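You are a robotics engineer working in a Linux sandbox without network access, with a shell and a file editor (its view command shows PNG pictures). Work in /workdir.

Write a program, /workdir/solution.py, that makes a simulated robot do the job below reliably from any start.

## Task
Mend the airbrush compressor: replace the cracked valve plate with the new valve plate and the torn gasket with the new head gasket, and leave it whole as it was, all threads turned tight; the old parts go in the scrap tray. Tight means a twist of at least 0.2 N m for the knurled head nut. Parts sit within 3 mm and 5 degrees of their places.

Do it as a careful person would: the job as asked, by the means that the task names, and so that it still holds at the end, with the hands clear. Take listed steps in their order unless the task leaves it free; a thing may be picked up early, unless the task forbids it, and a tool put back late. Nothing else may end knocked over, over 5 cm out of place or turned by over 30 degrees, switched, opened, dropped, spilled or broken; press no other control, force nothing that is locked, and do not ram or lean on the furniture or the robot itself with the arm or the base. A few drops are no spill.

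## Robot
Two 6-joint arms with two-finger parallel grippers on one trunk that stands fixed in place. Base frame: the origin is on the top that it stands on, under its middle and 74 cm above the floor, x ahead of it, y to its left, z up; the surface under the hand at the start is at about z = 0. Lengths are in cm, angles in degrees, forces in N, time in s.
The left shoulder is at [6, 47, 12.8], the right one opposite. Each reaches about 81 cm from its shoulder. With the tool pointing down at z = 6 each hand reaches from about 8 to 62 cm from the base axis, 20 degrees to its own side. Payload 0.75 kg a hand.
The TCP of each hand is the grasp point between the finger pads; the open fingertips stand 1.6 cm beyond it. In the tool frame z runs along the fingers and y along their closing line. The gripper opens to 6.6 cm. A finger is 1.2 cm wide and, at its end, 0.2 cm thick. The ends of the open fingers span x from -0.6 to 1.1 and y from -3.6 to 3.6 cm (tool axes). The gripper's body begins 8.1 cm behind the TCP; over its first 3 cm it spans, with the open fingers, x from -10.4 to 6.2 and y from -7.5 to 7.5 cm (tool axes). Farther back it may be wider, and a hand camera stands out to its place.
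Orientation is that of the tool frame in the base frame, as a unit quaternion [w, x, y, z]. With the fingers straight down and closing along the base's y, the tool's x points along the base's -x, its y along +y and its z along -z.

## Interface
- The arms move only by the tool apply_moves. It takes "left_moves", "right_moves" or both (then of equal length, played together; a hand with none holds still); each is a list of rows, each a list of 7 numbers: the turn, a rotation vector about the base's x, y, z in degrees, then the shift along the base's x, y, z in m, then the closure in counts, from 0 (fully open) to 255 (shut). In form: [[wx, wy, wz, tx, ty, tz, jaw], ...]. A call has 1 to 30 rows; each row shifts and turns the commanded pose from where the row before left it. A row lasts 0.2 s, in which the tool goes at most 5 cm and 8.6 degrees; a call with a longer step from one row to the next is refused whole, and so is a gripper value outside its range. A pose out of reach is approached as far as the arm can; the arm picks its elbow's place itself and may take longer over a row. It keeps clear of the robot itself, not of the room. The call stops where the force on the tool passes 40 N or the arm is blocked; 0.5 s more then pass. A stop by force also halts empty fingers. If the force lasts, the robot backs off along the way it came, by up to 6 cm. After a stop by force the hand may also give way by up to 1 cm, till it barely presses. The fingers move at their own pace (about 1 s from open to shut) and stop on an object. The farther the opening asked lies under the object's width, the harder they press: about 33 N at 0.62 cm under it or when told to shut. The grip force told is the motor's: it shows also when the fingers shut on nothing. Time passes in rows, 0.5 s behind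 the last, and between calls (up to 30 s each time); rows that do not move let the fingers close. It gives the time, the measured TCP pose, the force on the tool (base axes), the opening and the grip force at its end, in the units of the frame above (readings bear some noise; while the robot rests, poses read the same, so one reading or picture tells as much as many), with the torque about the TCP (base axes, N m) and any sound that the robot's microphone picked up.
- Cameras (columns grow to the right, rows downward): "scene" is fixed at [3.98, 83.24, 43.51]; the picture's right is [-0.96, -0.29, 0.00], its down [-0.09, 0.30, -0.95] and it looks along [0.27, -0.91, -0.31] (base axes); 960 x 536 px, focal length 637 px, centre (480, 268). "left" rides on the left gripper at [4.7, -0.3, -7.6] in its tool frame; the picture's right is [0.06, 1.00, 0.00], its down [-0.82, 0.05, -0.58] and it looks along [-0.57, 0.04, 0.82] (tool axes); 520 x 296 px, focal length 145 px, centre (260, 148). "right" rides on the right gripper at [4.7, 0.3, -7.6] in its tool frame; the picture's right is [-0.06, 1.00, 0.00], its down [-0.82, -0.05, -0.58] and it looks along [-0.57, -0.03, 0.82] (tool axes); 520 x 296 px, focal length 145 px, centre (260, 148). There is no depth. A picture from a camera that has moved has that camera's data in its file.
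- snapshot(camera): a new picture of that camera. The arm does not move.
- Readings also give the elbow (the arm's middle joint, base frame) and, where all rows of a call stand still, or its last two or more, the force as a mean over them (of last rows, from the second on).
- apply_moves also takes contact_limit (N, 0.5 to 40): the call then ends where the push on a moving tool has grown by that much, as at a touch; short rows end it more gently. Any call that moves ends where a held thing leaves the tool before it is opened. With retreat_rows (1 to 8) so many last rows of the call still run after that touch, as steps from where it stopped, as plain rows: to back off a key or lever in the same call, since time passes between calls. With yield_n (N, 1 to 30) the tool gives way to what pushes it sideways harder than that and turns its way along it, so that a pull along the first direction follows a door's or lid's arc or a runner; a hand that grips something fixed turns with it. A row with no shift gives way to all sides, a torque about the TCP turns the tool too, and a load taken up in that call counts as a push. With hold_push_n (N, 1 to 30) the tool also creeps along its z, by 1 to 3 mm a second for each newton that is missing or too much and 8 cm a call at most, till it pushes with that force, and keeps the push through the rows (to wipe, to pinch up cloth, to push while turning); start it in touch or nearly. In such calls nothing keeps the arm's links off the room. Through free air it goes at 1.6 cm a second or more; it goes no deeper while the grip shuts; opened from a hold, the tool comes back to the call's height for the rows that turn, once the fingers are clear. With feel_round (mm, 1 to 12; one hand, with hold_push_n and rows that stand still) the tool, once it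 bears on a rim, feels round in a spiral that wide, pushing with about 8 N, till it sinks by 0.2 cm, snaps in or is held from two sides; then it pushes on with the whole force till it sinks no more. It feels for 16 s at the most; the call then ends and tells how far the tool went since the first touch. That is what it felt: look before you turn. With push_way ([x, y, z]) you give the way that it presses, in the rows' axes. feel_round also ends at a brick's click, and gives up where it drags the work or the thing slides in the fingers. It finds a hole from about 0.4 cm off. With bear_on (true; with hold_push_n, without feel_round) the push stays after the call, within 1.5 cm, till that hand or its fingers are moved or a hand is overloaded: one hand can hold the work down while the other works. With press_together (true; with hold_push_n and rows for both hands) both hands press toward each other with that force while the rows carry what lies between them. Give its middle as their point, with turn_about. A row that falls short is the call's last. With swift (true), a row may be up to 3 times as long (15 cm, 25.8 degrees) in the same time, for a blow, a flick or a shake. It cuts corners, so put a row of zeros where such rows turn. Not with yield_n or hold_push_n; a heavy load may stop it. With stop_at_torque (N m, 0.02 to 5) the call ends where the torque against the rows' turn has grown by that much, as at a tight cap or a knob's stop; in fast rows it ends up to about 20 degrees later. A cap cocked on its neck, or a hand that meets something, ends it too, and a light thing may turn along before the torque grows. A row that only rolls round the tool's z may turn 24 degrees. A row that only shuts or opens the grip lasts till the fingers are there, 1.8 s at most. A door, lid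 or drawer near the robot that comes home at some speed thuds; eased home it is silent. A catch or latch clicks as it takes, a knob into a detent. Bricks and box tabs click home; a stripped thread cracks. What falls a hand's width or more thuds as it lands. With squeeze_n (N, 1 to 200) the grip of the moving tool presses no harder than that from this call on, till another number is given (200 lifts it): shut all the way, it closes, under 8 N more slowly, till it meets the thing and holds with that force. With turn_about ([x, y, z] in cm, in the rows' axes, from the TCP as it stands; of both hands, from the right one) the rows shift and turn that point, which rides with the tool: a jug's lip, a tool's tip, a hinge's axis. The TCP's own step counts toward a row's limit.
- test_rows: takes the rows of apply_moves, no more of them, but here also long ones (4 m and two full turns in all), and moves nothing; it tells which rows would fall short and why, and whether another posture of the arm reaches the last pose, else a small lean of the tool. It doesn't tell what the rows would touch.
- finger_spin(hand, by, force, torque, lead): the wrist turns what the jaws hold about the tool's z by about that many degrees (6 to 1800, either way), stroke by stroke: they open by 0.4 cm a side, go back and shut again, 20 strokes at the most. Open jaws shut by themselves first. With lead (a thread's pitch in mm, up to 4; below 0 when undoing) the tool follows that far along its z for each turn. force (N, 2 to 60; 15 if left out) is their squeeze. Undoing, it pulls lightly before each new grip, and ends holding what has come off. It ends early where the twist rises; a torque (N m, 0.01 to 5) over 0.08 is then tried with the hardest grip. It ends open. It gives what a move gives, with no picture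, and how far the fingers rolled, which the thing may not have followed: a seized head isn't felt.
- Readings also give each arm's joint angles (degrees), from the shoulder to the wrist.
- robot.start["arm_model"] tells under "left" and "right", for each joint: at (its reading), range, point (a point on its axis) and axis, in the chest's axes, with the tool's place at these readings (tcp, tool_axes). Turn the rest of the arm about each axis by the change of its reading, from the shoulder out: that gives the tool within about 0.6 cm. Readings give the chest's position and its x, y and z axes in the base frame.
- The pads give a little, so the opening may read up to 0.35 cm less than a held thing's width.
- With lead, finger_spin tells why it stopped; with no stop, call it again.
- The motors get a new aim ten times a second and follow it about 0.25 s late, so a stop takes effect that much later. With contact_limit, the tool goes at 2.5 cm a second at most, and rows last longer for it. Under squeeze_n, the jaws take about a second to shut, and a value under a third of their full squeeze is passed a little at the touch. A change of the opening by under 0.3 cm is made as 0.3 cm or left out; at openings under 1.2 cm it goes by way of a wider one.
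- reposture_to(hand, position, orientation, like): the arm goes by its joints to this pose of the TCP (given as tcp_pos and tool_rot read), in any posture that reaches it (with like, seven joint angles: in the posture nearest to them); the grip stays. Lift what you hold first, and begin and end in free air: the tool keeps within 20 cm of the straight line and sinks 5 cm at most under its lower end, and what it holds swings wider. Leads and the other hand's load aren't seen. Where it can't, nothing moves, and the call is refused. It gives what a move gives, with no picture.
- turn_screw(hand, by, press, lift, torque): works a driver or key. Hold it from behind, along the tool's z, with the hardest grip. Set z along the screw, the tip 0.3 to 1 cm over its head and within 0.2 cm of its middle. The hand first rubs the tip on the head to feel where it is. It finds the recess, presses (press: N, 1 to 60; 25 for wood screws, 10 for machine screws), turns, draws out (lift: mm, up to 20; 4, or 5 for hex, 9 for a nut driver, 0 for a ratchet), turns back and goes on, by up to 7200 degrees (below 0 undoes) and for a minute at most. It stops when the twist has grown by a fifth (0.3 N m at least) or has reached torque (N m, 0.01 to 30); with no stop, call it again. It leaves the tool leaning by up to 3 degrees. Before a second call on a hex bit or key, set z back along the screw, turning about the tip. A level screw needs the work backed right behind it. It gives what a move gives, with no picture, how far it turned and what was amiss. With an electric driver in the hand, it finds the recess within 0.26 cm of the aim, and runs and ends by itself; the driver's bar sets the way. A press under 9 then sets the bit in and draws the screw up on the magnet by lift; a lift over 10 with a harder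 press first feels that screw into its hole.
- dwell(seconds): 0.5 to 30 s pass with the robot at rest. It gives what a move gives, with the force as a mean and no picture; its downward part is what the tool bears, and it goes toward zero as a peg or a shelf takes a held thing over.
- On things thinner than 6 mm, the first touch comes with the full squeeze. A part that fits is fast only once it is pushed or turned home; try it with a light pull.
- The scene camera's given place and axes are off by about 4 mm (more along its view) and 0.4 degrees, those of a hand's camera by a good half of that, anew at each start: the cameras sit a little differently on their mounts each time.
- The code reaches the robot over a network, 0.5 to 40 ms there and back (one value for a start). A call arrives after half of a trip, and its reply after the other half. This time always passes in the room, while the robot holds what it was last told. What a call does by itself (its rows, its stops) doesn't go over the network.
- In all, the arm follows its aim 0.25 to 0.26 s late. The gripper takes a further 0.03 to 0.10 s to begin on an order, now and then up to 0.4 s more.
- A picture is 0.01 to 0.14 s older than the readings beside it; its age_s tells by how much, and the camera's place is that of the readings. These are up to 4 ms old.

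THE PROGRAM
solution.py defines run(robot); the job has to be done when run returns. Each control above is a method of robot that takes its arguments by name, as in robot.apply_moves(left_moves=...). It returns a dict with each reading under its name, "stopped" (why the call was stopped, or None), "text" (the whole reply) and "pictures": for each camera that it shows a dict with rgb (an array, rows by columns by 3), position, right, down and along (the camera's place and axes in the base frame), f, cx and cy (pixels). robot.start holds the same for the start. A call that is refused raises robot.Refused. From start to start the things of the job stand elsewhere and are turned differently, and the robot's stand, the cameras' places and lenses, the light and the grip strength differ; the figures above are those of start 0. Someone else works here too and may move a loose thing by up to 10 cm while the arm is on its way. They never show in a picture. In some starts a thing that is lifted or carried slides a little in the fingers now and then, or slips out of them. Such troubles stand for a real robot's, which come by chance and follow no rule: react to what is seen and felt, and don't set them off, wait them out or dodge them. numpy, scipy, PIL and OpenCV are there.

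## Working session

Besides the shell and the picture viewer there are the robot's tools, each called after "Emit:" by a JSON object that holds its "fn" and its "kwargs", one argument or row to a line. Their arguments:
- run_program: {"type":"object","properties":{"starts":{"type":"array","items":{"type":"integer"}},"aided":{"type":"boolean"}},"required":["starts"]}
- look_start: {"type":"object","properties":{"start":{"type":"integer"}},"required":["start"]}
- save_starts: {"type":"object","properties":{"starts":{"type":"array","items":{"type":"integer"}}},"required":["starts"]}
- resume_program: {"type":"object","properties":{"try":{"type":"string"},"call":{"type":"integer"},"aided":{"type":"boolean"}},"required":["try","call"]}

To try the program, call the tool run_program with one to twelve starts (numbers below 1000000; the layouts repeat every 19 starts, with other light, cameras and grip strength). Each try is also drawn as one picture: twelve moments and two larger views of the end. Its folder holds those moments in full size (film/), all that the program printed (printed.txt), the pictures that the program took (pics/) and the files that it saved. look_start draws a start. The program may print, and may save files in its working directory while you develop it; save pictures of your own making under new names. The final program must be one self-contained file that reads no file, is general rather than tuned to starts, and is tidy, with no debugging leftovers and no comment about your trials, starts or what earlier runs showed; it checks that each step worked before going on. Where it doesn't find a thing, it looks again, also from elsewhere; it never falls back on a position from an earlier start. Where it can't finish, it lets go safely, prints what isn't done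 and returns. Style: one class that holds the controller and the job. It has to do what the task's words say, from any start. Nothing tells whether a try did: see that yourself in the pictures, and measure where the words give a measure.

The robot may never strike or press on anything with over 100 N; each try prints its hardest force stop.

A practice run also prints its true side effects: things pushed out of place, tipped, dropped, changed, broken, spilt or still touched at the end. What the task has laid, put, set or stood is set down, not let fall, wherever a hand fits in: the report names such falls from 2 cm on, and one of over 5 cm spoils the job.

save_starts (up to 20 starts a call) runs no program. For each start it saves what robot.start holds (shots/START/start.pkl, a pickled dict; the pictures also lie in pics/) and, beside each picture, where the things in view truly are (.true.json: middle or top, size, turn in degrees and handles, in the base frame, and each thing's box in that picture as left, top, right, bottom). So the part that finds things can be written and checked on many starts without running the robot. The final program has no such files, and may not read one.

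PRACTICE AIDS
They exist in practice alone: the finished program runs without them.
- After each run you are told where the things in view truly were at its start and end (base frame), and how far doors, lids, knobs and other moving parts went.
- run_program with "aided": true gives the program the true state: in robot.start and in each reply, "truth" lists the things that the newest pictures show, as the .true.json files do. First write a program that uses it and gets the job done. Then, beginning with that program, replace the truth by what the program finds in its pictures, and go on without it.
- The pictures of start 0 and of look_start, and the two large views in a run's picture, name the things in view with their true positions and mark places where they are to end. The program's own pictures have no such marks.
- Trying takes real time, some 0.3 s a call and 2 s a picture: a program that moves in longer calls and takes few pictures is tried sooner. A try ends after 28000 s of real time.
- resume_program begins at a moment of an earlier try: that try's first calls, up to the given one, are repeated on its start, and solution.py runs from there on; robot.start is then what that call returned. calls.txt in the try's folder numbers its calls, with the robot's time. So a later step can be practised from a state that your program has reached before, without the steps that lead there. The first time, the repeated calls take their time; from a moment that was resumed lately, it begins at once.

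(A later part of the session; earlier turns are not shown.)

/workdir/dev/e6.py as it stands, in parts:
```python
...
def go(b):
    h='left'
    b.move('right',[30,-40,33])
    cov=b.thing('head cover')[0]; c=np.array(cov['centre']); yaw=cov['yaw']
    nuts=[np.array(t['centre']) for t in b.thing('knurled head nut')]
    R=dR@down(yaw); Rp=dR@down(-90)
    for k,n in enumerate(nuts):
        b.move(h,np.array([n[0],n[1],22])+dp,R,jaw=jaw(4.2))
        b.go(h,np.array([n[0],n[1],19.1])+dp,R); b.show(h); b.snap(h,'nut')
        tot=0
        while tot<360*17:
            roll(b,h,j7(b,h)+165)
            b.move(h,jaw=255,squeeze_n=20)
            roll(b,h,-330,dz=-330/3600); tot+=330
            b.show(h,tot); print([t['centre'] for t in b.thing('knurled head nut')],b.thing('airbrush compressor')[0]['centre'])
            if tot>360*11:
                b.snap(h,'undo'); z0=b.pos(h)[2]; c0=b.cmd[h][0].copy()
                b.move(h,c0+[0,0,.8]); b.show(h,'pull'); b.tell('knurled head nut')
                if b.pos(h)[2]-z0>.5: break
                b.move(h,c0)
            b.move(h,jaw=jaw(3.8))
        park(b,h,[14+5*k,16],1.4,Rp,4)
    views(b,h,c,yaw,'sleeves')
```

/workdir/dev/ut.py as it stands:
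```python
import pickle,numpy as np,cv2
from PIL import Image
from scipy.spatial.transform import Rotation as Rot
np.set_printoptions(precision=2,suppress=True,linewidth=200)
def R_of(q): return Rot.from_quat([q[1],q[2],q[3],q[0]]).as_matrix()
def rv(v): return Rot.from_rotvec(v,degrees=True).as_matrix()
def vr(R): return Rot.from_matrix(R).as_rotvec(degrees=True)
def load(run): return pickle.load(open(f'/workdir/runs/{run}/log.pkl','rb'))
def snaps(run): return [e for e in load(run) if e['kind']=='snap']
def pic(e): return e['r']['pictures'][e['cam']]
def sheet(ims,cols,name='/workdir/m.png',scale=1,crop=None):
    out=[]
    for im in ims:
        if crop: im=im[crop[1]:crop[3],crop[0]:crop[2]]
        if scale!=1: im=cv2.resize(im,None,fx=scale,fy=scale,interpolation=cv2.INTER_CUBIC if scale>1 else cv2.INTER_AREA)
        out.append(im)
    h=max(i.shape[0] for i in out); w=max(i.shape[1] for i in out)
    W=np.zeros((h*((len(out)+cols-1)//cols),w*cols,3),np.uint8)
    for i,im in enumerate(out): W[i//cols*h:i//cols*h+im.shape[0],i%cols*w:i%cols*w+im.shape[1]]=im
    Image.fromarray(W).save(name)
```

```bash
cd /workdir; cat runs/007_start0/printed.txt | sed -e "s/'airbrush compressor'/C/; s/'knurled head nut'/N/g" | cut -c1-150 | sed -n 1,19p; cd dev; python3 -c "
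from ut import *
L=load('007_start0')
for i,e in enumerate(L[:75]):
    r=e['r']
    if e['kind']!='snap' and (8<i<30 or i>60): print(i,e['kind'],r['time'],r['left_tcp_pos'],e['cmd']['left'][0],r['left_joint angles'],r['left_grip_width'],(r['stopped'] or '')[:150], [k for k in r if 'short' in k or 'note' in k])
"
```

```text
 12.6 None [30.58  5.78 19.04] err [-0.29  0.11 -0.3 ] [ 0.97  2.13 -0.39] F [3.4, -5.2, 3.3] [0.07, 0.01, -0.1] 4.2 0.1
330 19.9 None [30.58  5.91 19.26] err [-0.29  0.24 -0.17] [ 1.81 -0.3  -0.95] F [-4.0, 5.6, -5.5] [-0.2, -0.1, -0.09] 2.35 19.0
[[30.2, 5.6, 18.2], [28.5, -0.3, 18.1]] [27.9, 3.1, 9.5]
660 30.9 None [30.55  5.95 19.44] err [-0.32  0.28 -0.08] [ 1.78 -0.15 -0.87] F [-5.3, 7.8, -6.6] [-0.08, 0.0, -0.1] 2.34 19.6
[[30.2, 5.6, 18.3], [28.5, -0.3, 18.1]] [27.9, 3.1, 9.5]
990 41.8 None [30.7   5.6  19.54] err [-0.17 -0.07 -0.07] [ 1.37 -0.69 -1.12] F [-0.2, 0.9, -5.3] [-0.2, -0.16, -0.16] 2.31 17.4
[[30.2, 5.6, 18.4], [28.5, -0.3, 18.1]] [27.9, 3.1, 9.5]
1320 52.4 None [30.58  5.88 19.63] err [-0.29  0.21 -0.08] [ 2.01 -0.03 -0.9 ] F [-4.4, 7.1, -7.1] [-0.19, 0.0, -0.09] 2.48 18.3
[[30.2, 5.6, 18.5], [28.5, -0.3, 18.1]] [27.9, 3.1, 9.5]
1650 62.8 None [30.56  5.91 19.99] err [-0.31  0.24  0.19] [ 1.78 -0.15 -0.77] F [-4.4, 6.7, -4.9] [-0.13, -0.09, -0.13] 2.34 18.9
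[[30.2, 5.6, 18.6], [28.5, -0.3, 18.1]] [27.9, 3.1, 9.5]
1980 73.8 None [30.56  5.93 20.13] err [-0.31  0.26  0.24] [ 1.87 -0.22 -0.76] F [-4.9, 6.6, -6.0] [-0.17, -0.08, -0.11] 2.34 19.9
[[30.2, 5.6, 18.7], [28.5, -0.3, 18.1]] [27.9, 3.1, 9.5]
2310 84.4 None [30.56  5.91 20.44] err [-0.3   0.24  0.46] [ 1.85 -0.06 -0.92] F [-5.3, 7.2, -4.6] [-0.1, -0.03, -0.08] 2.34 18.3
[[30.2, 5.7, 18.9], [28.5, -0.3, 18.1]] [27.9, 3.1, 9.5]
2640 95.6 None [30.61  5.77 20.53] err [-0.25  0.1   0.46] [ 1.48 -0.35 -0.87] F [-3.7, 5.5, -5.3] [-0.24, -0.05, -0.11] 2.35 18.3
[[30.2, 5.7, 19.1], [28.5, -0.3, 18.1]] [27.9, 3.1, 9.5]
2970 106.2 None [30.55  5.84 20.72] err [-0.31  0.18  0.56] [ 1.55 -0.26 -0.96] F [-3.7, 4.3, -3.3] [-0.13, -0.07, -0.11] 2.42 19.3
[[30.2, 5.7, 18.9], [28.5, -0.3, 18.1]] [27.9, 3.1, 9.5]
10 roll 14.4 [30.88, 6.13, 19.2] [30.87  5.67 19.34] [59.2, 26.6, 0.0, 59.2, -1.4, 96.6, -163.5] 4.2  []
11 move 15.9 [30.79, 5.9, 19.19] [30.87  5.67 19.34] [59.5, 26.6, 0.0, 59.2, -1.4, 96.2, -164.0] 2.34  []
12 roll 19.9 [30.58, 5.91, 19.26] [30.87  5.67 19.43] [59.8, 26.0, 0.0, 60.1, -1.7, 95.4, 165.1] 2.35  []
13 move 21.6 [30.63, 5.88, 19.25] [30.87  5.67 19.43] [59.8, 25.9, 0.0, 60.2, -1.8, 95.2, 165.4] 3.84  []
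14 roll 25.6 [30.88, 6.07, 19.38] [30.87  5.67 19.43] [59.3, 26.6, 0.0, 58.8, -1.5, 96.8, -163.7] 3.84  []
15 move 26.9 [30.71, 5.98, 19.38] [30.87  5.67 19.43] [59.5, 26.6, 0.0, 58.8, -1.5, 96.8, -164.4] 2.42  []
16 roll 30.9 [30.55, 5.95, 19.44] [30.87  5.67 19.52] [59.8, 25.8, 0.0, 60.0, -1.7, 95.6, 164.8] 2.34  []
17 move 32.6 [30.59, 5.92, 19.43] [30.87  5.67 19.52] [59.8, 25.8, 0.0, 60.1, -1.7, 95.4, 165.0] 3.84  []
18 roll 36.6 [30.94, 6.01, 19.51] [30.87  5.67 19.52] [59.2, 27.0, 0.0, 58.0, -1.3, 97.4, -163.9] 3.84  []
19 move 37.9 [30.88, 5.84, 19.49] [30.87  5.67 19.52] [59.4, 27.0, 0.0, 58.0, -1.5, 97.0, -164.4] 2.35  []
20 roll 41.8 [30.7, 5.6, 19.54] [30.87  5.67 19.61] [59.9, 26.2, 0.0, 59.2, -1.9, 95.4, 164.7] 2.31  []
21 move 43.2 [30.72, 5.61, 19.54] [30.87  5.67 19.61] [59.9, 26.2, 0.0, 59.2, -1.9, 95.4, 164.9] 3.81  []
22 roll 47.1 [30.92, 5.99, 19.58] [30.87  5.67 19.61] [59.3, 26.9, 0.0, 58.0, -1.3, 97.3, -163.9] 3.81  []
23 move 48.5 [30.68, 5.96, 19.55] [30.87  5.67 19.61] [59.6, 26.9, 0.0, 58.1, -1.5, 97.5, -164.2] 2.49  []
24 roll 52.4 [30.58, 5.88, 19.63] [30.87  5.67 19.71] [59.8, 26.2, 0.0, 59.0, -1.6, 96.5, 164.9] 2.48  []
25 move 53.7 [30.63, 5.84, 19.62] [30.87  5.67 19.71] [59.8, 26.2, 0.0, 59.0, -1.7, 96.3, 165.2] 3.78  []
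26 roll 57.7 [30.98, 6.06, 19.95] [30.87  5.67 19.71] [59.2, 26.8, 0.0, 57.5, -1.5, 97.8, -163.8] 3.78  []
27 move 58.8 [30.69, 5.92, 19.95] [30.87  5.67 19.71] [59.6, 26.8, 0.0, 57.5, -1.5, 97.8, -164.6] 2.34  []
28 roll 62.8 [30.56, 5.91, 19.99] [30.87  5.67 19.8 ] [59.8, 26.1, 0.0, 58.5, -1.7, 96.9, 164.8] 2.34  []
29 move 64.5 [30.6, 5.87, 19.98] [30.87  5.67 19.8 ] [59.8, 26.1, 0.0, 58.5, -1.7, 96.7, 165.1] 3.84  []
62 move 155.1 [30.75, 6.11, 22.2] [30.86  5.66 21.33] [59.6, 26.9, 0.0, 53.0, -1.8, 101.9, 165.1] 0.01  []
63 move 155.8 [30.78, 6.01, 23.91] [30.86  5.66 23.  ] [59.6, 28.3, 0.0, 47.3, -1.8, 106.1, 165.1] 0.01  []
65 move 156.8 [30.19, 6.41, 23.34] [14. 16. 23.] [59.9, 26.7, 0.0, 51.0, -1.8, 104.7, 174.8] 0.01  []
66 move 158.3 [30.13, 6.65, 20.68] [14.  16.   3.4] [59.9, 18.6, 0.0, 69.1, -1.8, 87.0, 175.5] 0.01 stopped in row 5 (left hand): the force on the tool passed its limit at 55 N (the readings are from after the stop); the commanded pose is now the mea []
67 move 159.0 [30.04, 6.8, 20.76] [14.  16.   1.4] [59.9, 19.7, 0.0, 67.2, -1.8, 89.8, 175.3] 0.01  []
68 move 159.8 [30.07, 6.77, 20.76] [ -2.04  25.2  -17.96] [59.9, 19.7, 0.0, 67.2, -1.8, 89.7, 175.3] 0.01  []
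69 move 160.5 [30.17, 6.7, 20.74] [-18.11  34.43 -37.32] [59.7, 19.7, 0.0, 67.2, -1.5, 89.3, 175.3] 0.01  []
70 move 161.2 [30.17, 6.7, 20.73] [-34.28  43.73 -56.66] [59.7, 19.7, 0.0, 67.2, -1.5, 89.3, 175.3] 0.01  []
71 move 162.0 [30.19, 6.69, 20.7] [-50.45  53.03 -75.99] [59.6, 19.7, 0.0, 67.3, -1.4, 89.1, 175.3] 0.01  []
72 move 162.7 [30.2, 6.69, 20.71] [-66.64  62.34 -95.29] [59.6, 19.7, 0.0, 67.4, -1.3, 89.1, 175.3] 0.01  []
73 move 163.4 [30.19, 6.71, 20.7] [ -82.84   71.65 -114.6 ] [59.6, 19.6, 0.0, 67.5, -1.3, 89.0, 175.3] 0.01  []
74 move 165.4 [30.45, 6.76, 20.72] [ -82.84   71.65 -114.6 ] [59.4, 19.5, 0.0, 67.5, -1.6, 88.6, 175.3] 4.0  []
```

```bash
cd /workdir; cat > dev/base.py <<'E'
import numpy as np, pickle, time, os, cv2
from scipy.spatial.transform import Rotation as Rot
np.set_printoptions(precision=2,suppress=True,linewidth=200)
def R_of(q): return Rot.from_quat([q[1],q[2],q[3],q[0]]).as_matrix()
def rv(v): return Rot.from_rotvec(v,degrees=True).as_matrix()
def vr(R): return Rot.from_matrix(R).as_rotvec(degrees=True)
def down(yaw): return rv([0,0,yaw])@np.diag([-1.,1,-1])
def jaw(w): return int(round(np.clip(255*(1-w/6.6),0,255)))
class B:
    def __init__(s,robot):
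        s.robot=robot; s.r=robot.start; s.log=[]
        s.jaw={h:(255 if s.r[h+'_finger_force']>3 else jaw(s.r[h+'_grip_width'])) for h in('left','right')}; s.truth=s.r.get('truth')
    def note(s,r,kind,**k):
        if 'time' in r: s.r=r
        if 'truth' in r: s.truth=r['truth']
        s.log.append(dict(kind=kind,r=dict(r),last={a:b for a,b in s.r.items() if a not in('pictures','truth','text')},**k))
        return r
    def pos(s,h): return np.array(s.r[h+'_tcp_pos'])
    def rot(s,h): return R_of(s.r[h+'_tool_rot'])
    def q(s,h): return np.array(s.r[h+'_joint angles'])
    def show(s,h,tag=''):
        r=s.r
        print(len(s.log),tag,r['time'],(r['stopped'] or '')[:90],s.pos(h),'z',s.rot(h)[:2,2]*57.3,'j7',s.q(h)[6],'F',r[h+'_wrist_force'],r[h+'_ft_torque'],r[h+'_grip_width'],r[h+'_finger_force'],flush=True)
    def rows(s,h,rows,**kw):
        for i in range(0,len(rows),30):
            r=s.note(s.robot.apply_moves(**{h+'_moves':[[float(x) for x in w] for w in rows[i:i+30]]},**kw),'move',hand=h,rows=rows[i:i+30])
            extra=[k for k in r if 'short' in k]
            if r['stopped'] or extra: print('STOP',r['stopped'],[r[k] for k in extra]); break
        return r
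    def shift(s,h,d,w=(0,0,0),n=1,hold=0,**kw):
        return s.rows(h,[[*np.array(w)/n,*np.array(d)/n/100,s.jaw[h]]]*n+[[0]*6+[s.jaw[h]]]*hold,**kw)
    def grip(s,h,j,**kw):
        s.jaw[h]=j; return s.shift(h,[0,0,0],**kw)
    def move(s,h,p=None,R=None,jaw=None,step=3.5,**kw):
        p0,R0=s.pos(h),s.rot(h); p=p0 if p is None else np.array(p,float); R=R0 if R is None else R
        if jaw is not None: s.jaw[h]=jaw
        a=np.cross(R0[:,2],R[:,2]); sw=a/max(np.linalg.norm(a),1e-9)*np.degrees(np.arctan2(np.linalg.norm(a),R0[:,2]@R[:,2]))
        roll=vr((rv(sw)@R0).T@R)[2]
        sh=np.array([6,47 if h=='left' else -47]); az=lambda x:np.degrees(np.arctan2(x[1]-sh[1],x[0]-sh[0]))
        sg=-1 if h=='left' else 1
        j=s.q(h)[6]+sg*(roll+az(p)-az(p0))
        if abs(j)>180: roll-=sg*360*np.sign(j)
        n=int(max(1,np.ceil(np.linalg.norm(p-p0)/step),np.ceil(np.hypot(np.linalg.norm(sw),roll)/8.2)))
        Rs=[rv(sw*k/n)@R0@rv([0,0,roll*k/n]) for k in range(n+1)]
        return s.rows(h,[[*vr(Rs[k+1]@Rs[k].T),*(p-p0)/n/100,s.jaw[h]] for k in range(n)],**kw)
    def go(s,h,p,R,tol=.12,n=5,**kw):
        p=np.array(p,float); s.move(h,p,R,**kw)
        for i in range(n):
            e=np.linalg.norm(p-s.pos(h))
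            if e>2.5: raise RuntimeError('not there')
            if e<tol and np.linalg.norm(vr(R@s.rot(h).T))<.6: break
            s.move(h,p,R)
    def roll(s,h,ang,dz=0,**kw):
        n=int(np.ceil(abs(ang)/23)); z=s.rot(h)[:,2]
        return s.shift(h,z*dz,z*ang,n,**kw)
    def snap(s,c,tag=''):
        return s.note(s.robot.snapshot(camera=c),'snap',cam=c,tag=tag)['pictures'][c]
    def thing(s,name): return [t for t in s.truth if t['name']==name]
    def tell(s,*names): print('   T',[(t['name'][:6],t['centre'],t['yaw'],t['tilt']) for t in s.truth if t['name'] in names])
    def save(s): pickle.dump(s.log,open('log.pkl','wb'))
def run(robot):
    b=B(robot)
    try: go(b)
    finally: b.save()
E
cat > dev/e6.py <<'E'
dp=np.array([.3,.3,-.4]); dR=rv([2,1.8,-2])
def views(b,h,c,yaw,tag):
    for dy,off in ((90,[-4,0,0]),(90,[0,0,0]),(45,[-2,1,0]),(0,[0,4,0]),(0,[0,0,0])):
        b.move(h,np.array([c[0],c[1],23])+dp+off,dR@down(yaw+dy))
        b.snap(h,tag)
    b.snap('scene',tag)
def park(b,h,xy,z,R,w,name):
    b.move(h,[*b.pos(h)[:2],22.5],step=1); b.show(h,'lifted'); b.snap(h,'held'); b.tell(name); b.move(h,[*xy,23],R); b.go(h,[*xy,z+2],R,n=1); b.go(h,np.array([*xy,z]),R,n=2); b.show(h,'park'); b.snap(h,'down'); b.tell(name); b.grip(h,jaw(w)); b.move(h,[*xy,z+4]);b.snap(h,'parked'); b.tell(name); b.move(h,[*xy,23.5])
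def go(b):
    h='left'
    b.move('right',[30,-40,33])
    cov=b.thing('head cover')[0]; c=np.array(cov['centre']); yaw=cov['yaw']
    nuts=[np.array(t['centre']) for t in b.thing('knurled head nut')]
    R=dR@down(yaw); Rp=dR@down(-90)
    for k,n in enumerate(nuts):
        b.move(h,np.array([n[0],n[1],22])+dp,R,jaw=jaw(4.2))
        b.go(h,np.array([n[0],n[1],19.1])+dp,R); b.show(h); b.snap(h,'nut')
        for i in range(7):
            b.roll(h,b.q(h)[6]+165)
            e=np.array([n[0],n[1],19.1+.092*i])+dp-b.pos(h)
            b.jaw[h]=255; b.shift(h,[0,0,e[2]],squeeze_n=20,hold=2)
            b.roll(h,-330,dz=-330/3600)
            b.show(h,i); print([t['centre'] for t in b.thing('knurled head nut')],b.thing('airbrush compressor')[0]['centre'])
            if i<6: b.grip(h,jaw(3.6))
        park(b,h,[14+5*k,16],1.6,Rp,4,'knurled head nut')
    views(b,h,c,yaw,'sleeves')
    for k,n in enumerate(nuts):
        b.move(h,np.array([n[0],n[1],22])+dp,R,jaw=jaw(3.2))
        b.go(h,np.array([n[0],n[1],18.3])+dp,R); b.snap(h,'sleeve'); b.grip(h,255,squeeze_n=15); b.show(h,'sleeve')
        park(b,h,[14+5*k,21],1.6,Rp,3,'spacer sleeve')
    for name,z,xy,zp in (('head cover',16.8,[14,30],1.5),('cylinder head',15.4,[45,14],2.0),('torn gasket',13.9,[45,26],1.5),('cracked valve plate',13.3,[30,41],1.5)):
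        b.jaw[h]=0
        views(b,h,c,yaw,name)
        b.go(h,np.array([c[0],c[1],z+3])+dp,R,n=2); b.snap(h,'pre')
        b.go(h,np.array([c[0],c[1],z])+dp,R); b.snap(h,'pre'); b.grip(h,255,squeeze_n=15); b.show(h,name); b.snap(h,'grip'); b.tell(name)
        park(b,h,xy,zp,Rp,6.6,name)
    views(b,h,c,yaw,'bare')
E
cat dev/base.py dev/e6.py > solution.py
```

```text
(no output)
```

Emit:
{"fn": "run_program", "kwargs": {
  "starts": [0],
  "aided": true
}}

```text
start 0: the program crashed; ended at 205 s after 164 calls; force stops 1, the hardest at 46 N; side effects: none; picture: runs/008_start0/film.png
truly, at the start (base frame, cm): airbrush compressor middle [27.9, 3.1, 9.5], turned -106.0 degrees; valve plate middle [28.7, 27.9, 2.0], turned -94.0 degrees; head gasket middle [38.3, 27.3, 1.9], turned -94.0 degrees; cylinder head middle [29.3, 2.7, 14.2], turned -106.0 degrees; head cover middle [29.3, 2.7, 15.9], turned -106.0 degrees; spacer sleeve middle [30.2, 5.6, 16.9], turned -106.0 degrees; spacer sleeve middle [28.5, -0.3, 16.9], turned -106.0 degrees; knurled head nut middle [30.2, 5.6, 18.1], turned -106.0 degrees; knurled head nut middle [28.5, -0.3, 18.1], turned -106.0 degrees; cracked valve plate middle [29.3, 2.7, 12.2], turned -106.0 degrees; torn gasket middle [29.3, 2.7, 12.8], turned -106.0 degrees; scrap tray inside top [35.2, -29.5, 0.4], turned -111.0 degrees; spares board middle [33.5, 27.6, 0.8], turned -94.0 degrees; scrap tray middle [35.2, -29.5, 1.3], turned -111.0 degrees; compressor leaflet middle [62.6, 0.0, 13.3], turned -90.0 degrees
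truly, at the end (base frame, cm): airbrush compressor middle [30.7, 5.3, 9.5], turned -96.0 degrees; valve plate middle [28.7, 27.9, 2.0], turned -94.0 degrees; head gasket middle [38.3, 27.3, 1.9], turned -94.0 degrees; cylinder head middle [32.2, 5.1, 14.2], turned -96.0 degrees; head cover middle [32.2, 5.1, 15.9], turned -96.0 degrees; spacer sleeve middle [32.5, 8.2, 16.9], turned -97.0 degrees; spacer sleeve middle [31.9, 2.0, 16.9], turned -95.0 degrees; knurled head nut middle [32.5, 8.2, 18.4], turned 4.0 degrees; knurled head nut middle [31.9, 2.0, 18.2], turned 3.0 degrees; cracked valve plate middle [32.2, 5.1, 12.2], turned -96.0 degrees; torn gasket middle [32.2, 5.1, 12.9], turned -96.0 degrees; scrap tray inside top [35.2, -29.5, 0.4], turned -111.0 degrees; spares board middle [33.5, 27.6, 0.8], turned -94.0 degrees; polishing cloth middle [33.8, -52.4, 1.7], its own corners [[34.6, -53.3, 0.1], [39.1, -43.9, 0.1], [36.4, -45.2, 3.4], [26.4, -65.6, 0.1]], 26% lying open; compressor leaflet middle [62.6, 0.0, 13.3], turned -90.0 degrees; scrap tray middle [35.2, -29.5, 1.3], turned -111.0 degrees
7.42  2.46 19.3 ] z [-9.42 12.23] j7 -102.9 F [-0.4, 0.5, -1.3] [-0.13, -0.02, -0.07] 0.0 6.7
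   T [('knurle', [32.5, 8.2, 18.4], 4.0, 0), ('knurle', [31.9, 2.0, 18.2], 3.0, 0)]
90 park 142.2  [19.07 15.97  1.53] z [-1.91  2.14] j7 -26.0 F [-1.4, 0.6, 2.0] [0.02, 0.03, 0.01] 0.0 6.7
   T [('knurle', [32.5, 8.2, 18.4], 4.0, 0), ('knurle', [31.9, 2.0, 18.2], 3.0, 0)]
   T [('knurle', [32.5, 8.2, 18.4], 4.0, 0), ('knurle', [31.9, 2.0, 18.2], 3.0, 0)]
115 sleeve 161.7  [30.42  5.62 17.83] z [-1.99  1.95] j7 -48.9 F [0.4, 1.2, 0.4] [0.09, 0.07, 0.01] 0.0 25.5
116 lifted 163.2  [30.33  5.73 22.53] z [-1.98  1.96] j7 -48.9 F [-6.4, 9.7, -4.9] [-0.11, -0.01, -0.02] 0.0 25.3
   T [('spacer', [32.5, 8.2, 16.9], -97.0, 0), ('spacer', [31.9, 2.0, 16.9], -95.0, 0)]
123 park 170.0  [14.04 21.01  1.46] z [-1.83  1.9 ] j7 -21.4 F [-0.1, -2.2, 1.5] [-0.04, 0.01, -0.1] 0.0 25.2
   T [('spacer', [32.5, 8.2, 16.9], -97.0, 0), ('spacer', [31.9, 2.0, 16.9], -95.0, 0)]
   T [('spacer', [32.5, 8.2, 16.9], -97.0, 0), ('spacer', [31.9, 2.0, 16.9], -95.0, 0)]
135 sleeve 181.3  [28.77  0.21 17.92] z [-1.84  2.34] j7 -44.3 F [-2.2, 5.6, -3.4] [-0.08, 0.01, -0.1] 0.09 0.1
136 lifted 182.9  [28.77  0.21 22.84] z [-1.22  1.1 ] j7 -44.1 F [-1.2, 3.0, 0.1] [-0.05, -0.03, -0.11] 0.09 0.0
   T [('spacer', [32.5, 8.2, 16.9], -97.0, 0), ('spacer', [31.9, 2.0, 16.9], -95.0, 0)]
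143 park 189.7  [18.92 21.02  1.5 ] z [-1.67  1.9 ] j7 -29.6 F [-0.3, 0.3, 4.0] [-0.03, -0.02, 0.0] 0.09 0.1
   T [('spacer', [32.5, 8.2, 16.9], -97.0, 0), ('spacer', [31.9, 2.0, 16.9], -95.0, 0)]
   T [('spacer', [32.5, 8.2, 16.9], -97.0, 0), ('spacer', [31.9, 2.0, 16.9], -95.0, 0)]
STOP stopped in row 2 (left hand): the force on the tool passed its limit at 46 N (the readings are from after the stop); the commanded pose is now the measured one []
Traceback (most recent call last):
  File "solution.py", line 63, in run
    try: go(b)
         ~~^^^
  File "solution.py", line 99, in go
    b.go(h,np.array([c[0],c[1],z])+dp,R); b.snap(h,'pre'); b.grip(h,255,squeeze_n=15); b.show(h,name); b.snap(h,'grip'); b.tell(name)
    ~~~~^^^^^^^^^^^^^^^^^^^^^^^^^^^^^^^^
  File "solution.py", line 50, in go
    if e>2.5: raise RuntimeError('not there')
              ^^^^^^^^^^^^^^^^^^^^^^^^^^^^^^^
RuntimeError: not there
```

```bash
cd /workdir; cat runs/008_start0/printed.txt | cut -c1-170 | head -90
```

```text
6  8.7  [30.54  5.88 18.7 ] z [-1.82  1.93] j7 -49.2 F [-0.2, 0.1, -3.4] [-0.03, 0.08, -0.1] 4.2 0.1
10 0 15.2  [30.7   5.84 18.63] z [-6.21  2.99] j7 163.6 F [5.3, -7.3, 5.9] [0.03, 0.05, -0.15] 2.35 19.0
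[[30.2, 5.6, 18.2], [28.5, -0.3, 18.1]] [27.9, 3.1, 9.5]
14 1 25.2  [30.69  5.33 18.04] z [-7.32  4.13] j7 165.3 F [7.8, -12.0, -1.9] [0.14, -0.08, -0.14] 1.92 18.6
[[30.0, 5.9, 18.3], [28.4, 0.0, 18.1]] [27.7, 3.3, 9.5]
STOP stopped in row 6 (left hand): the held thing left the tool; the commanded pose is now the measured one []
18 2 33.5 stopped in row 6 (left hand): the held thing left the tool; the commanded pose is now the  [32.    6.85 19.66] z [-4.49  7.18] j7 -52.9 F [3.6, -5.3, 1.9] [0.03
[[30.0, 5.9, 18.3], [28.4, 0.0, 18.1]] [27.7, 3.3, 9.5]
22 3 41.4  [32.09  7.18 19.08] z [-5.82  8.66] j7 164.2 F [-3.3, 5.1, -1.3] [0.07, -0.01, -0.07] 0.0 26.1
[[30.0, 5.9, 18.3], [28.4, 0.0, 18.1]] [27.7, 3.3, 9.5]
26 4 52.6  [32.04  6.4  18.27] z [-6.22  8.5 ] j7 164.8 F [9.9, -16.4, 3.2] [0.15, 0.1, -0.1] 0.0 14.2
[[32.5, 8.2, 18.3], [31.9, 2.0, 18.1]] [30.7, 5.3, 9.5]
30 5 63.2  [31.8   6.43 18.24] z [-6.39  8.83] j7 164.6 F [8.4, -15.4, 3.4] [0.12, 0.05, -0.08] 0.0 26.0
[[32.5, 8.2, 18.3], [31.9, 2.0, 18.1]] [30.7, 5.3, 9.5]
34 6 73.9  [31.82  6.47 18.38] z [-6.75  9.48] j7 164.9 F [9.7, -14.9, 3.4] [0.08, 0.11, -0.14] 0.0 7.2
[[32.5, 8.2, 18.4], [31.9, 2.0, 18.2]] [30.7, 5.3, 9.5]
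35 lifted 75.5  [31.8   6.86 23.46] z [-6.28  9.21] j7 165.3 F [-6.8, 10.9, -6.1] [-0.06, -0.03, -0.11] 0.0 7.1
   T [('knurle', [32.5, 8.2, 18.4], 4.0, 0), ('knurle', [31.9, 2.0, 18.2], 3.0, 0)]
42 park 85.7  [13.97 16.    1.55] z [-1.58  2.14] j7 -18.2 F [0.5, -3.1, 0.7] [-0.07, 0.02, -0.04] 0.0 7.1
   T [('knurle', [32.5, 8.2, 18.4], 4.0, 0), ('knurle', [31.9, 2.0, 18.2], 3.0, 0)]
   T [('knurle', [32.5, 8.2, 18.4], 4.0, 0), ('knurle', [31.9, 2.0, 18.2], 3.0, 0)]
54  96.4  [28.67  0.08 18.97] z [-1.9   2.02] j7 -43.8 F [-6.3, 13.8, -5.1] [-0.04, -0.04, 0.01] 4.3 0.1
58 0 102.3  [28.42 -0.08 17.89] z [-5.22  7.19] j7 -7.5 F [-1.1, 2.5, -1.9] [-0.08, 0.02, -0.1] 0.01 0.1
[[32.5, 8.2, 18.4], [31.9, 2.0, 18.2]] [30.7, 5.3, 9.5]
62 1 107.1  [28.51  0.58 18.7 ] z [-5.96  7.54] j7 -30.8 F [-2.3, 5.4, -1.2] [-0.09, 0.03, -0.11] 0.0 0.1
[[32.5, 8.2, 18.4], [31.9, 2.0, 18.2]] [30.7, 5.3, 9.5]
66 2 112.7  [28.23  0.65 18.16] z [-7.4  8.5] j7 -75.8 F [2.8, -4.3, -1.9] [0.07, 0.11, -0.1] 0.0 0.0
[[32.5, 8.2, 18.4], [31.9, 2.0, 18.2]] [30.7, 5.3, 9.5]
70 3 119.3  [28.26  1.17 18.65] z [-7.8   9.07] j7 -72.9 F [2.3, -2.2, -0.9] [-0.09, 0.02, -0.11] 0.0 0.1
[[32.5, 8.2, 18.4], [31.9, 2.0, 18.2]] [30.7, 5.3, 9.5]
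74 4 124.5  [27.91  1.7  18.71] z [-8.62 10.7 ] j7 -73.2 F [1.6, -2.7, -1.3] [0.07, 0.03, -0.06] 0.0 0.0
[[32.5, 8.2, 18.4], [31.9, 2.0, 18.2]] [30.7, 5.3, 9.5]
78 5 129.2  [27.69  2.07 18.69] z [-9.62 11.43] j7 -127.5 F [0.0, 0.7, -2.5] [-0.09, -0.01, -0.1] 0.0 0.1
[[32.5, 8.2, 18.4], [31.9, 2.0, 18.2]] [30.7, 5.3, 9.5]
82 6 134.2  [27.47  2.39 19.16] z [-9.51 12.24] j7 -103.1 F [-3.1, 6.6, -2.7] [-0.1, 0.01, -0.08] 0.0 6.2
[[32.5, 8.2, 18.4], [31.9, 2.0, 18.2]] [30.7, 5.3, 9.5]
83 lifted 135.0  [27.42  2.46 19.3 ] z [-9.42 12.23] j7 -102.9 F [-0.4, 0.5, -1.3] [-0.13, -0.02, -0.07] 0.0 6.7
   T [('knurle', [32.5, 8.2, 18.4], 4.0, 0), ('knurle', [31.9, 2.0, 18.2], 3.0, 0)]
90 park 142.2  [19.07 15.97  1.53] z [-1.91  2.14] j7 -26.0 F [-1.4, 0.6, 2.0] [0.02, 0.03, 0.01] 0.0 6.7
   T [('knurle', [32.5, 8.2, 18.4], 4.0, 0), ('knurle', [31.9, 2.0, 18.2], 3.0, 0)]
   T [('knurle', [32.5, 8.2, 18.4], 4.0, 0), ('knurle', [31.9, 2.0, 18.2], 3.0, 0)]
115 sleeve 161.7  [30.42  5.62 17.83] z [-1.99  1.95] j7 -48.9 F [0.4, 1.2, 0.4] [0.09, 0.07, 0.01] 0.0 25.5
116 lifted 163.2  [30.33  5.73 22.53] z [-1.98  1.96] j7 -48.9 F [-6.4, 9.7, -4.9] [-0.11, -0.01, -0.02] 0.0 25.3
   T [('spacer', [32.5, 8.2, 16.9], -97.0, 0), ('spacer', [31.9, 2.0, 16.9], -95.0, 0)]
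123 park 170.0  [14.04 21.01  1.46] z [-1.83  1.9 ] j7 -21.4 F [-0.1, -2.2, 1.5] [-0.04, 0.01, -0.1] 0.0 25.2
   T [('spacer', [32.5, 8.2, 16.9], -97.0, 0), ('spacer', [31.9, 2.0, 16.9], -95.0, 0)]
   T [('spacer', [32.5, 8.2, 16.9], -97.0, 0), ('spacer', [31.9, 2.0, 16.9], -95.0, 0)]
135 sleeve 181.3  [28.77  0.21 17.92] z [-1.84  2.34] j7 -44.3 F [-2.2, 5.6, -3.4] [-0.08, 0.01, -0.1] 0.09 0.1
136 lifted 182.9  [28.77  0.21 22.84] z [-1.22  1.1 ] j7 -44.1 F [-1.2, 3.0, 0.1] [-0.05, -0.03, -0.11] 0.09 0.0
   T [('spacer', [32.5, 8.2, 16.9], -97.0, 0), ('spacer', [31.9, 2.0, 16.9], -95.0, 0)]
143 park 189.7  [18.92 21.02  1.5 ] z [-1.67  1.9 ] j7 -29.6 F [-0.3, 0.3, 4.0] [-0.03, -0.02, 0.0] 0.09 0.1
   T [('spacer', [32.5, 8.2, 16.9], -97.0, 0), ('spacer', [31.9, 2.0, 16.9], -95.0, 0)]
   T [('spacer', [32.5, 8.2, 16.9], -97.0, 0), ('spacer', [31.9, 2.0, 16.9], -95.0, 0)]
STOP stopped in row 2 (left hand): the force on the tool passed its limit at 46 N (the readings are from after the stop); the commanded pose is now the measured one []
Traceback (most recent call last):
  File "solution.py", line 63, in run
    try: go(b)
         ~~^^^
  File "solution.py", line 99, in go
    b.go(h,np.array([c[0],c[1],z])+dp,R); b.snap(h,'pre'); b.grip(h,255,squeeze_n=15); b.show(h,name); b.snap(h,'grip'); b.tell(name)
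    ~~~~^^^^^^^^^^^^^^^^^^^^^^^^^^^^^^^^
  File "solution.py", line 50, in go
    if e>2.5: raise RuntimeError('not there')
              ^^^^^^^^^^^^^^^^^^^^^^^^^^^^^^^
RuntimeError: not there
```

```bash
cd /workdir; cat > dev/e7.py <<'E'
def go(b):
    h='right'
    R=down(40); p=np.array([30,-35,24.])
    b.move(h,p,R)
    q=Rot.from_matrix(R).as_quat()
    b.note(b.robot.reposture_to(hand=h,position=list(map(float,p)),orientation=[float(q[3]),*map(float,q[:3])]),'re'); b.show(h,'re')
    for name,row in (('.04mm',[0,0,0,0.00004,0,0,0]),('.06mm',[0,0,0,-0.00006,0,0,0]),('.04deg',[0,0,.04,0,0,0,0]),('.06deg',[0,0,-.06,0,0,0,0]),('.014deg',[0,0,.014,0,0,0,0])):
        p0,R0=b.pos(h),b.rot(h)
        b.rows(h,[row]*90); print(name,b.pos(h)-p0,vr(b.rot(h)@R0.T))
E
cat dev/base.py dev/e7.py > solution.py
```

```text
(no output)
```

Emit:
{"fn": "run_program", "kwargs": {
  "starts": [1,2,3,5],
  "aided": true
}}

```text
start 1: the program ran to its end; ended at 101 s after 17 calls; force stops 0; side effects: none; picture: runs/009_start1/film.png
truly, at the start (base frame, cm): airbrush compressor middle [22.2, -2.4, 9.5], turned -121.0 degrees; valve plate middle [28.2, 26.9, 2.0], turned -80.0 degrees; head gasket middle [37.6, 28.5, 1.9], turned -80.0 degrees; cylinder head middle [23.5, -3.1, 14.2], turned -121.0 degrees; head cover middle [23.5, -3.1, 15.9], turned -121.0 degrees; spacer sleeve middle [25.0, -0.5, 16.9], turned -121.0 degrees; spacer sleeve middle [21.9, -5.8, 16.9], turned -121.0 degrees; knurled head nut middle [25.0, -0.5, 18.1], turned -121.0 degrees; knurled head nut middle [21.9, -5.8, 18.1], turned -121.0 degrees; cracked valve plate middle [23.5, -3.1, 12.2], turned -121.0 degrees; torn gasket middle [23.5, -3.1, 12.8], turned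 -121.0 degrees; scrap tray inside top [33.6, -28.1, 0.4], turned -87.0 degrees; scrap tray middle [33.6, -28.1, 1.3], turned -87.0 degrees; spares board middle [32.9, 27.7, 0.8], turned -80.0 degrees; compressor leaflet middle [63.0, -2.9, 13.3], turned -90.0 degrees
truly, at the end (base frame, cm): airbrush compressor middle [22.2, -2.4, 9.5], turned -121.0 degrees; valve plate middle [28.2, 26.9, 2.0], turned -80.0 degrees; head gasket middle [37.6, 28.5, 1.9], turned -80.0 degrees; cylinder head middle [23.5, -3.1, 14.2], turned -121.0 degrees; head cover middle [23.5, -3.1, 15.9], turned -121.0 degrees; spacer sleeve middle [25.0, -0.5, 16.9], turned -121.0 degrees; spacer sleeve middle [21.9, -5.8, 16.9], turned -121.0 degrees; knurled head nut middle [25.0, -0.5, 18.1], turned -121.0 degrees; knurled head nut middle [21.9, -5.8, 18.1], turned -121.0 degrees; cracked valve plate middle [23.5, -3.1, 12.2], turned -121.0 degrees; torn gasket middle [23.5, -3.1, 12.8], turned -121.0 degrees; scrap tray inside top [33.6, -28.1, 0.4], turned -87.0 degrees; scrap tray middle [33.6, -28.1, 1.3], turned -87.0 degrees; polishing cloth middle [33.8, -52.4, 1.7], its own corners [[34.7, -53.3, 0.1], [39.2, -43.8, 0.1], [36.4, -45.2, 3.4], [26.4, -65.6, 0.1]], 26% lying open; spares board middle [32.9, 27.7, 0.8], turned -80.0 degrees
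2 re 2.5  [ 30.1  -35.03  23.81] z [-0.47 -0.05] j7 -13.5 F [3.2, 1.0, 2.8] [0.03, 0.08, 0.08] 6.6 0.0
.04mm [-0.1   0.01 -0.18] [-0.22  0.28  0.  ]
.06mm [-0.76  0.01 -0.1 ] [ 0.   -0.   -0.04]
.04deg [-0.28 -0.04  0.  ] [-0.27  0.15  3.45]
.06deg [ 0.03  0.   -0.01] [ 0.07  0.02 -4.64]
.014deg [0.06 0.04 0.03] [-0.07 -0.14  0.15]

start 2: the program ran to its end; ended at 101 s after 17 calls; force stops 0; side effects: none; picture: runs/009_start2/film.png
truly, at the start (base frame, cm): airbrush compressor middle [24.9, 0.1, 9.5], turned -126.0 degrees; valve plate middle [28.2, 25.5, 2.0], turned -84.0 degrees; head gasket middle [37.7, 26.4, 1.9], turned -84.0 degrees; cylinder head middle [26.2, -0.7, 14.2], turned -126.0 degrees; head cover middle [26.2, -0.7, 15.9], turned -126.0 degrees; spacer sleeve middle [24.4, -3.2, 16.9], turned -126.0 degrees; knurled head nut middle [28.0, 1.8, 18.1], turned -126.0 degrees; knurled head nut middle [24.4, -3.2, 18.1], turned -126.0 degrees; cracked valve plate middle [26.2, -0.7, 12.2], turned -126.0 degrees; torn gasket middle [26.2, -0.7, 12.8], turned -126.0 degrees; scrap tray inside top [30.9, -28.5, 0.4], turned -78.0 degrees; scrap tray middle [30.9, -28.5, 1.3], turned -78.0 degrees; spares board middle [33.0, 26.0, 0.8], turned -84.0 degrees; compressor leaflet middle [61.1, -2.1, 13.3], turned -92.0 degrees
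truly, at the end (base frame, cm): airbrush compressor middle [24.9, 0.1, 9.5], turned -126.0 degrees; valve plate middle [28.2, 25.5, 2.0], turned -84.0 degrees; head gasket middle [37.7, 26.4, 1.9], turned -84.0 degrees; cylinder head middle [26.2, -0.7, 14.2], turned -126.0 degrees; head cover middle [26.2, -0.7, 15.9], turned -126.0 degrees; spacer sleeve middle [24.4, -3.2, 16.9], turned -126.0 degrees; knurled head nut middle [28.0, 1.8, 18.1], turned -126.0 degrees; knurled head nut middle [24.4, -3.2, 18.1], turned -126.0 degrees; cracked valve plate middle [26.2, -0.7, 12.2], turned -126.0 degrees; torn gasket middle [26.2, -0.7, 12.8], turned -126.0 degrees; scrap tray inside top [30.9, -28.5, 0.4], turned -78.0 degrees; scrap tray middle [30.9, -28.5, 1.3], turned -78.0 degrees; polishing cloth middle [33.8, -52.4, 1.7], its own corners [[34.6, -53.3, 0.1], [39.1, -43.9, 0.1], [36.4, -45.2, 3.4], [26.4, -65.6, 0.1]], 26% lying open; spares board middle [33.0, 26.0, 0.8], turned -84.0 degrees; compressor leaflet middle [61.1, -2.1, 13.3], turned -92.0 degrees
2 re 2.9  [ 30.01 -35.09  23.87] z [-0.62  0.02] j7 -13.7 F [0.7, -0.6, 3.2] [0.03, 0.06, 0.03] 6.59 0.2
.04mm [-0.08  0.01 -0.24] [-0.08  0.22  0.11]
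.06mm [-0.66  0.   -0.05] [-0.04  0.11 -0.25]
.04deg [-0.18  0.03 -0.08] [-0.26 -0.22  3.56]
.06deg [-0.11 -0.03  0.02] [-0.15  0.31 -4.39]
.014deg [-0.02 -0.04  0.03] [-0.04  0.11  0.11]

start 3: the program ran to its end; ended at 101 s after 17 calls; force stops 0; side effects: none; picture: runs/009_start3/film.png
truly, at the start (base frame, cm): airbrush compressor middle [26.2, 1.9, 9.5], turned -78.0 degrees; valve plate middle [22.2, 25.9, 2.0], turned -86.0 degrees; head gasket middle [31.8, 26.5, 1.9], turned -86.0 degrees; cylinder head middle [27.7, 2.2, 14.2], turned -78.0 degrees; head cover middle [27.7, 2.2, 15.9], turned -78.0 degrees; spacer sleeve middle [27.1, 5.3, 16.9], turned -78.0 degrees; spacer sleeve middle [28.4, -0.8, 16.9], turned -78.0 degrees; knurled head nut middle [27.1, 5.3, 18.1], turned -78.0 degrees; knurled head nut middle [28.4, -0.8, 18.1], turned -78.0 degrees; cracked valve plate middle [27.7, 2.2, 12.2], turned -78.0 degrees; torn gasket middle [27.7, 2.2, 12.8], turned -78.0 degrees; scrap tray inside top [25.5, -28.1, 0.4], turned -82.0 degrees; spares board middle [27.0, 26.2, 0.8], turned -86.0 degrees; scrap tray middle [25.5, -28.1, 1.3], turned -82.0 degrees; compressor leaflet middle [56.7, -2.3, 13.3], turned -94.0 degrees
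truly, at the end (base frame, cm): airbrush compressor middle [26.2, 1.9, 9.5], turned -78.0 degrees; valve plate middle [22.2, 25.9, 2.0], turned -86.0 degrees; head gasket middle [31.8, 26.5, 1.9], turned -86.0 degrees; cylinder head middle [27.7, 2.2, 14.2], turned -78.0 degrees; head cover middle [27.7, 2.2, 15.9], turned -78.0 degrees; spacer sleeve middle [27.1, 5.3, 16.9], turned -78.0 degrees; spacer sleeve middle [28.4, -0.8, 16.9], turned -78.0 degrees; knurled head nut middle [27.1, 5.3, 18.1], turned -78.0 degrees; knurled head nut middle [28.4, -0.8, 18.1], turned -78.0 degrees; cracked valve plate middle [27.7, 2.2, 12.2], turned -78.0 degrees; torn gasket middle [27.7, 2.2, 12.8], turned -78.0 degrees; scrap tray inside top [25.5, -28.1, 0.4], turned -82.0 degrees; scrap tray middle [25.5, -28.1, 1.3], turned -82.0 degrees; polishing cloth middle [28.8, -52.4, 1.7], its own corners [[29.6, -53.3, 0.1], [34.1, -43.9, 0.1], [31.4, -45.2, 3.4], [21.4, -65.6, 0.1]], 26% lying open; spares board middle [27.0, 26.2, 0.8], turned -86.0 degrees; compressor leaflet middle [56.7, -2.3, 13.3], turned -94.0 degrees
2 re 2.9  [ 30.07 -35.11  23.7 ] z [-0.54 -0.2 ] j7 -13.7 F [3.0, 0.1, 2.6] [0.04, 0.07, 0.08] 6.6 0.0
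.04mm [-0.09  0.02 -0.12] [-0.15  0.07  0.  ]
.06mm [-0.76 -0.01 -0.07] [-0.15  0.07 -0.11]
.04deg [-0.16  0.03 -0.02] [0.2  0.2  3.66]
.06deg [0.02 0.03 0.02] [ 0.11 -0.08 -4.9 ]
.014deg [-0.02 -0.03  0.02] [-0.22 -0.08  0.  ]

start 5: the program ran to its end; ended at 100 s after 17 calls; force stops 0; side effects: none; picture: runs/009_start5/film.png
truly, at the start (base frame, cm): airbrush compressor middle [30.3, 2.8, 9.5], turned -125.0 degrees; valve plate middle [29.4, 27.1, 2.0], turned -85.0 degrees; head gasket middle [38.9, 27.9, 1.9], turned -85.0 degrees; cylinder head middle [31.5, 1.9, 14.2], turned -125.0 degrees; head cover middle [31.5, 1.9, 15.9], turned -125.0 degrees; spacer sleeve middle [29.7, -0.6, 16.9], turned -125.0 degrees; knurled head nut middle [33.3, 4.4, 18.1], turned -125.0 degrees; knurled head nut middle [29.7, -0.6, 18.1], turned -125.0 degrees; cracked valve plate middle [31.5, 1.9, 12.2], turned -125.0 degrees; torn gasket middle [31.5, 1.9, 12.8], turned -125.0 degrees; scrap tray inside top [34.9, -29.4, 0.4], turned -101.0 degrees; polishing cloth middle [33.8, -52.4, 1.7], its own corners [[34.6, -53.3, 0.1], [39.1, -43.9, 0.1], [36.4, -45.2, 3.4], [26.4, -65.6, 0.1]], 26% lying open; scrap tray middle [34.9, -29.4, 1.3], turned -101.0 degrees; spares board middle [34.1, 27.5, 0.8], turned -85.0 degrees
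truly, at the end (base frame, cm): airbrush compressor middle [30.3, 2.8, 9.5], turned -125.0 degrees; valve plate middle [29.4, 27.1, 2.0], turned -85.0 degrees; head gasket middle [38.9, 27.9, 1.9], turned -85.0 degrees; cylinder head middle [31.5, 1.9, 14.2], turned -125.0 degrees; head cover middle [31.5, 1.9, 15.9], turned -125.0 degrees; spacer sleeve middle [33.3, 4.4, 16.9], turned -125.0 degrees; spacer sleeve middle [29.7, -0.6, 16.9], turned -125.0 degrees; knurled head nut middle [33.3, 4.4, 18.1], turned -125.0 degrees; knurled head nut middle [29.7, -0.6, 18.1], turned -125.0 degrees; cracked valve plate middle [31.5, 1.9, 12.2], turned -125.0 degrees; torn gasket middle [31.5, 1.9, 12.8], turned -125.0 degrees; scrap tray inside top [34.9, -29.4, 0.4], turned -101.0 degrees; scrap tray middle [34.9, -29.4, 1.3], turned -101.0 degrees; polishing cloth middle [33.8, -52.4, 1.7], its own corners [[34.6, -53.3, 0.1], [39.1, -43.9, 0.1], [36.4, -45.2, 3.4], [26.4, -65.6, 0.1]], 26% lying open; spares board middle [34.1, 27.5, 0.8], turned -85.0 degrees
2 re 2.3  [ 29.94 -35.06  23.89] z [-0.25  0.03] j7 -13.1 F [0.8, 1.2, 3.6] [0.01, 0.08, -0.06] 6.59 0.1
.04mm [-0.02 -0.01 -0.21] [-0.22  0.29  0.25]
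.06mm [-0.66  0.08 -0.19] [-0.22  0.29  0.26]
.04deg [-0.21 -0.03  0.04] [ 0.17 -0.06  3.45]
.06deg [-0.09 -0.03  0.01] [-0.22  0.16 -4.79]
.014deg [0.05 0.01 0.  ] [ 0.08 -0.22  0.25]
```

```bash
cd /workdir; ls -l --time-style=full-iso runs/*/solution.py runs/*/film.png | tail -8 | cut -c30-
```

```text
582 1970-01-01 00:00:00.000000000 +0000 runs/009_start1/film.png
186 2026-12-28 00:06:50.004451792 +0000 runs/009_start1/solution.py
126 1970-01-01 00:00:00.000000000 +0000 runs/009_start2/film.png
186 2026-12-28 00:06:51.008686170 +0000 runs/009_start2/solution.py
415 1970-01-01 00:00:00.000000000 +0000 runs/009_start3/film.png
186 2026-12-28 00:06:51.410942468 +0000 runs/009_start3/solution.py
371 1970-01-01 00:00:00.000000000 +0000 runs/009_start5/film.png
186 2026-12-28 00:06:50.403437257 +0000 runs/009_start5/solution.py
```

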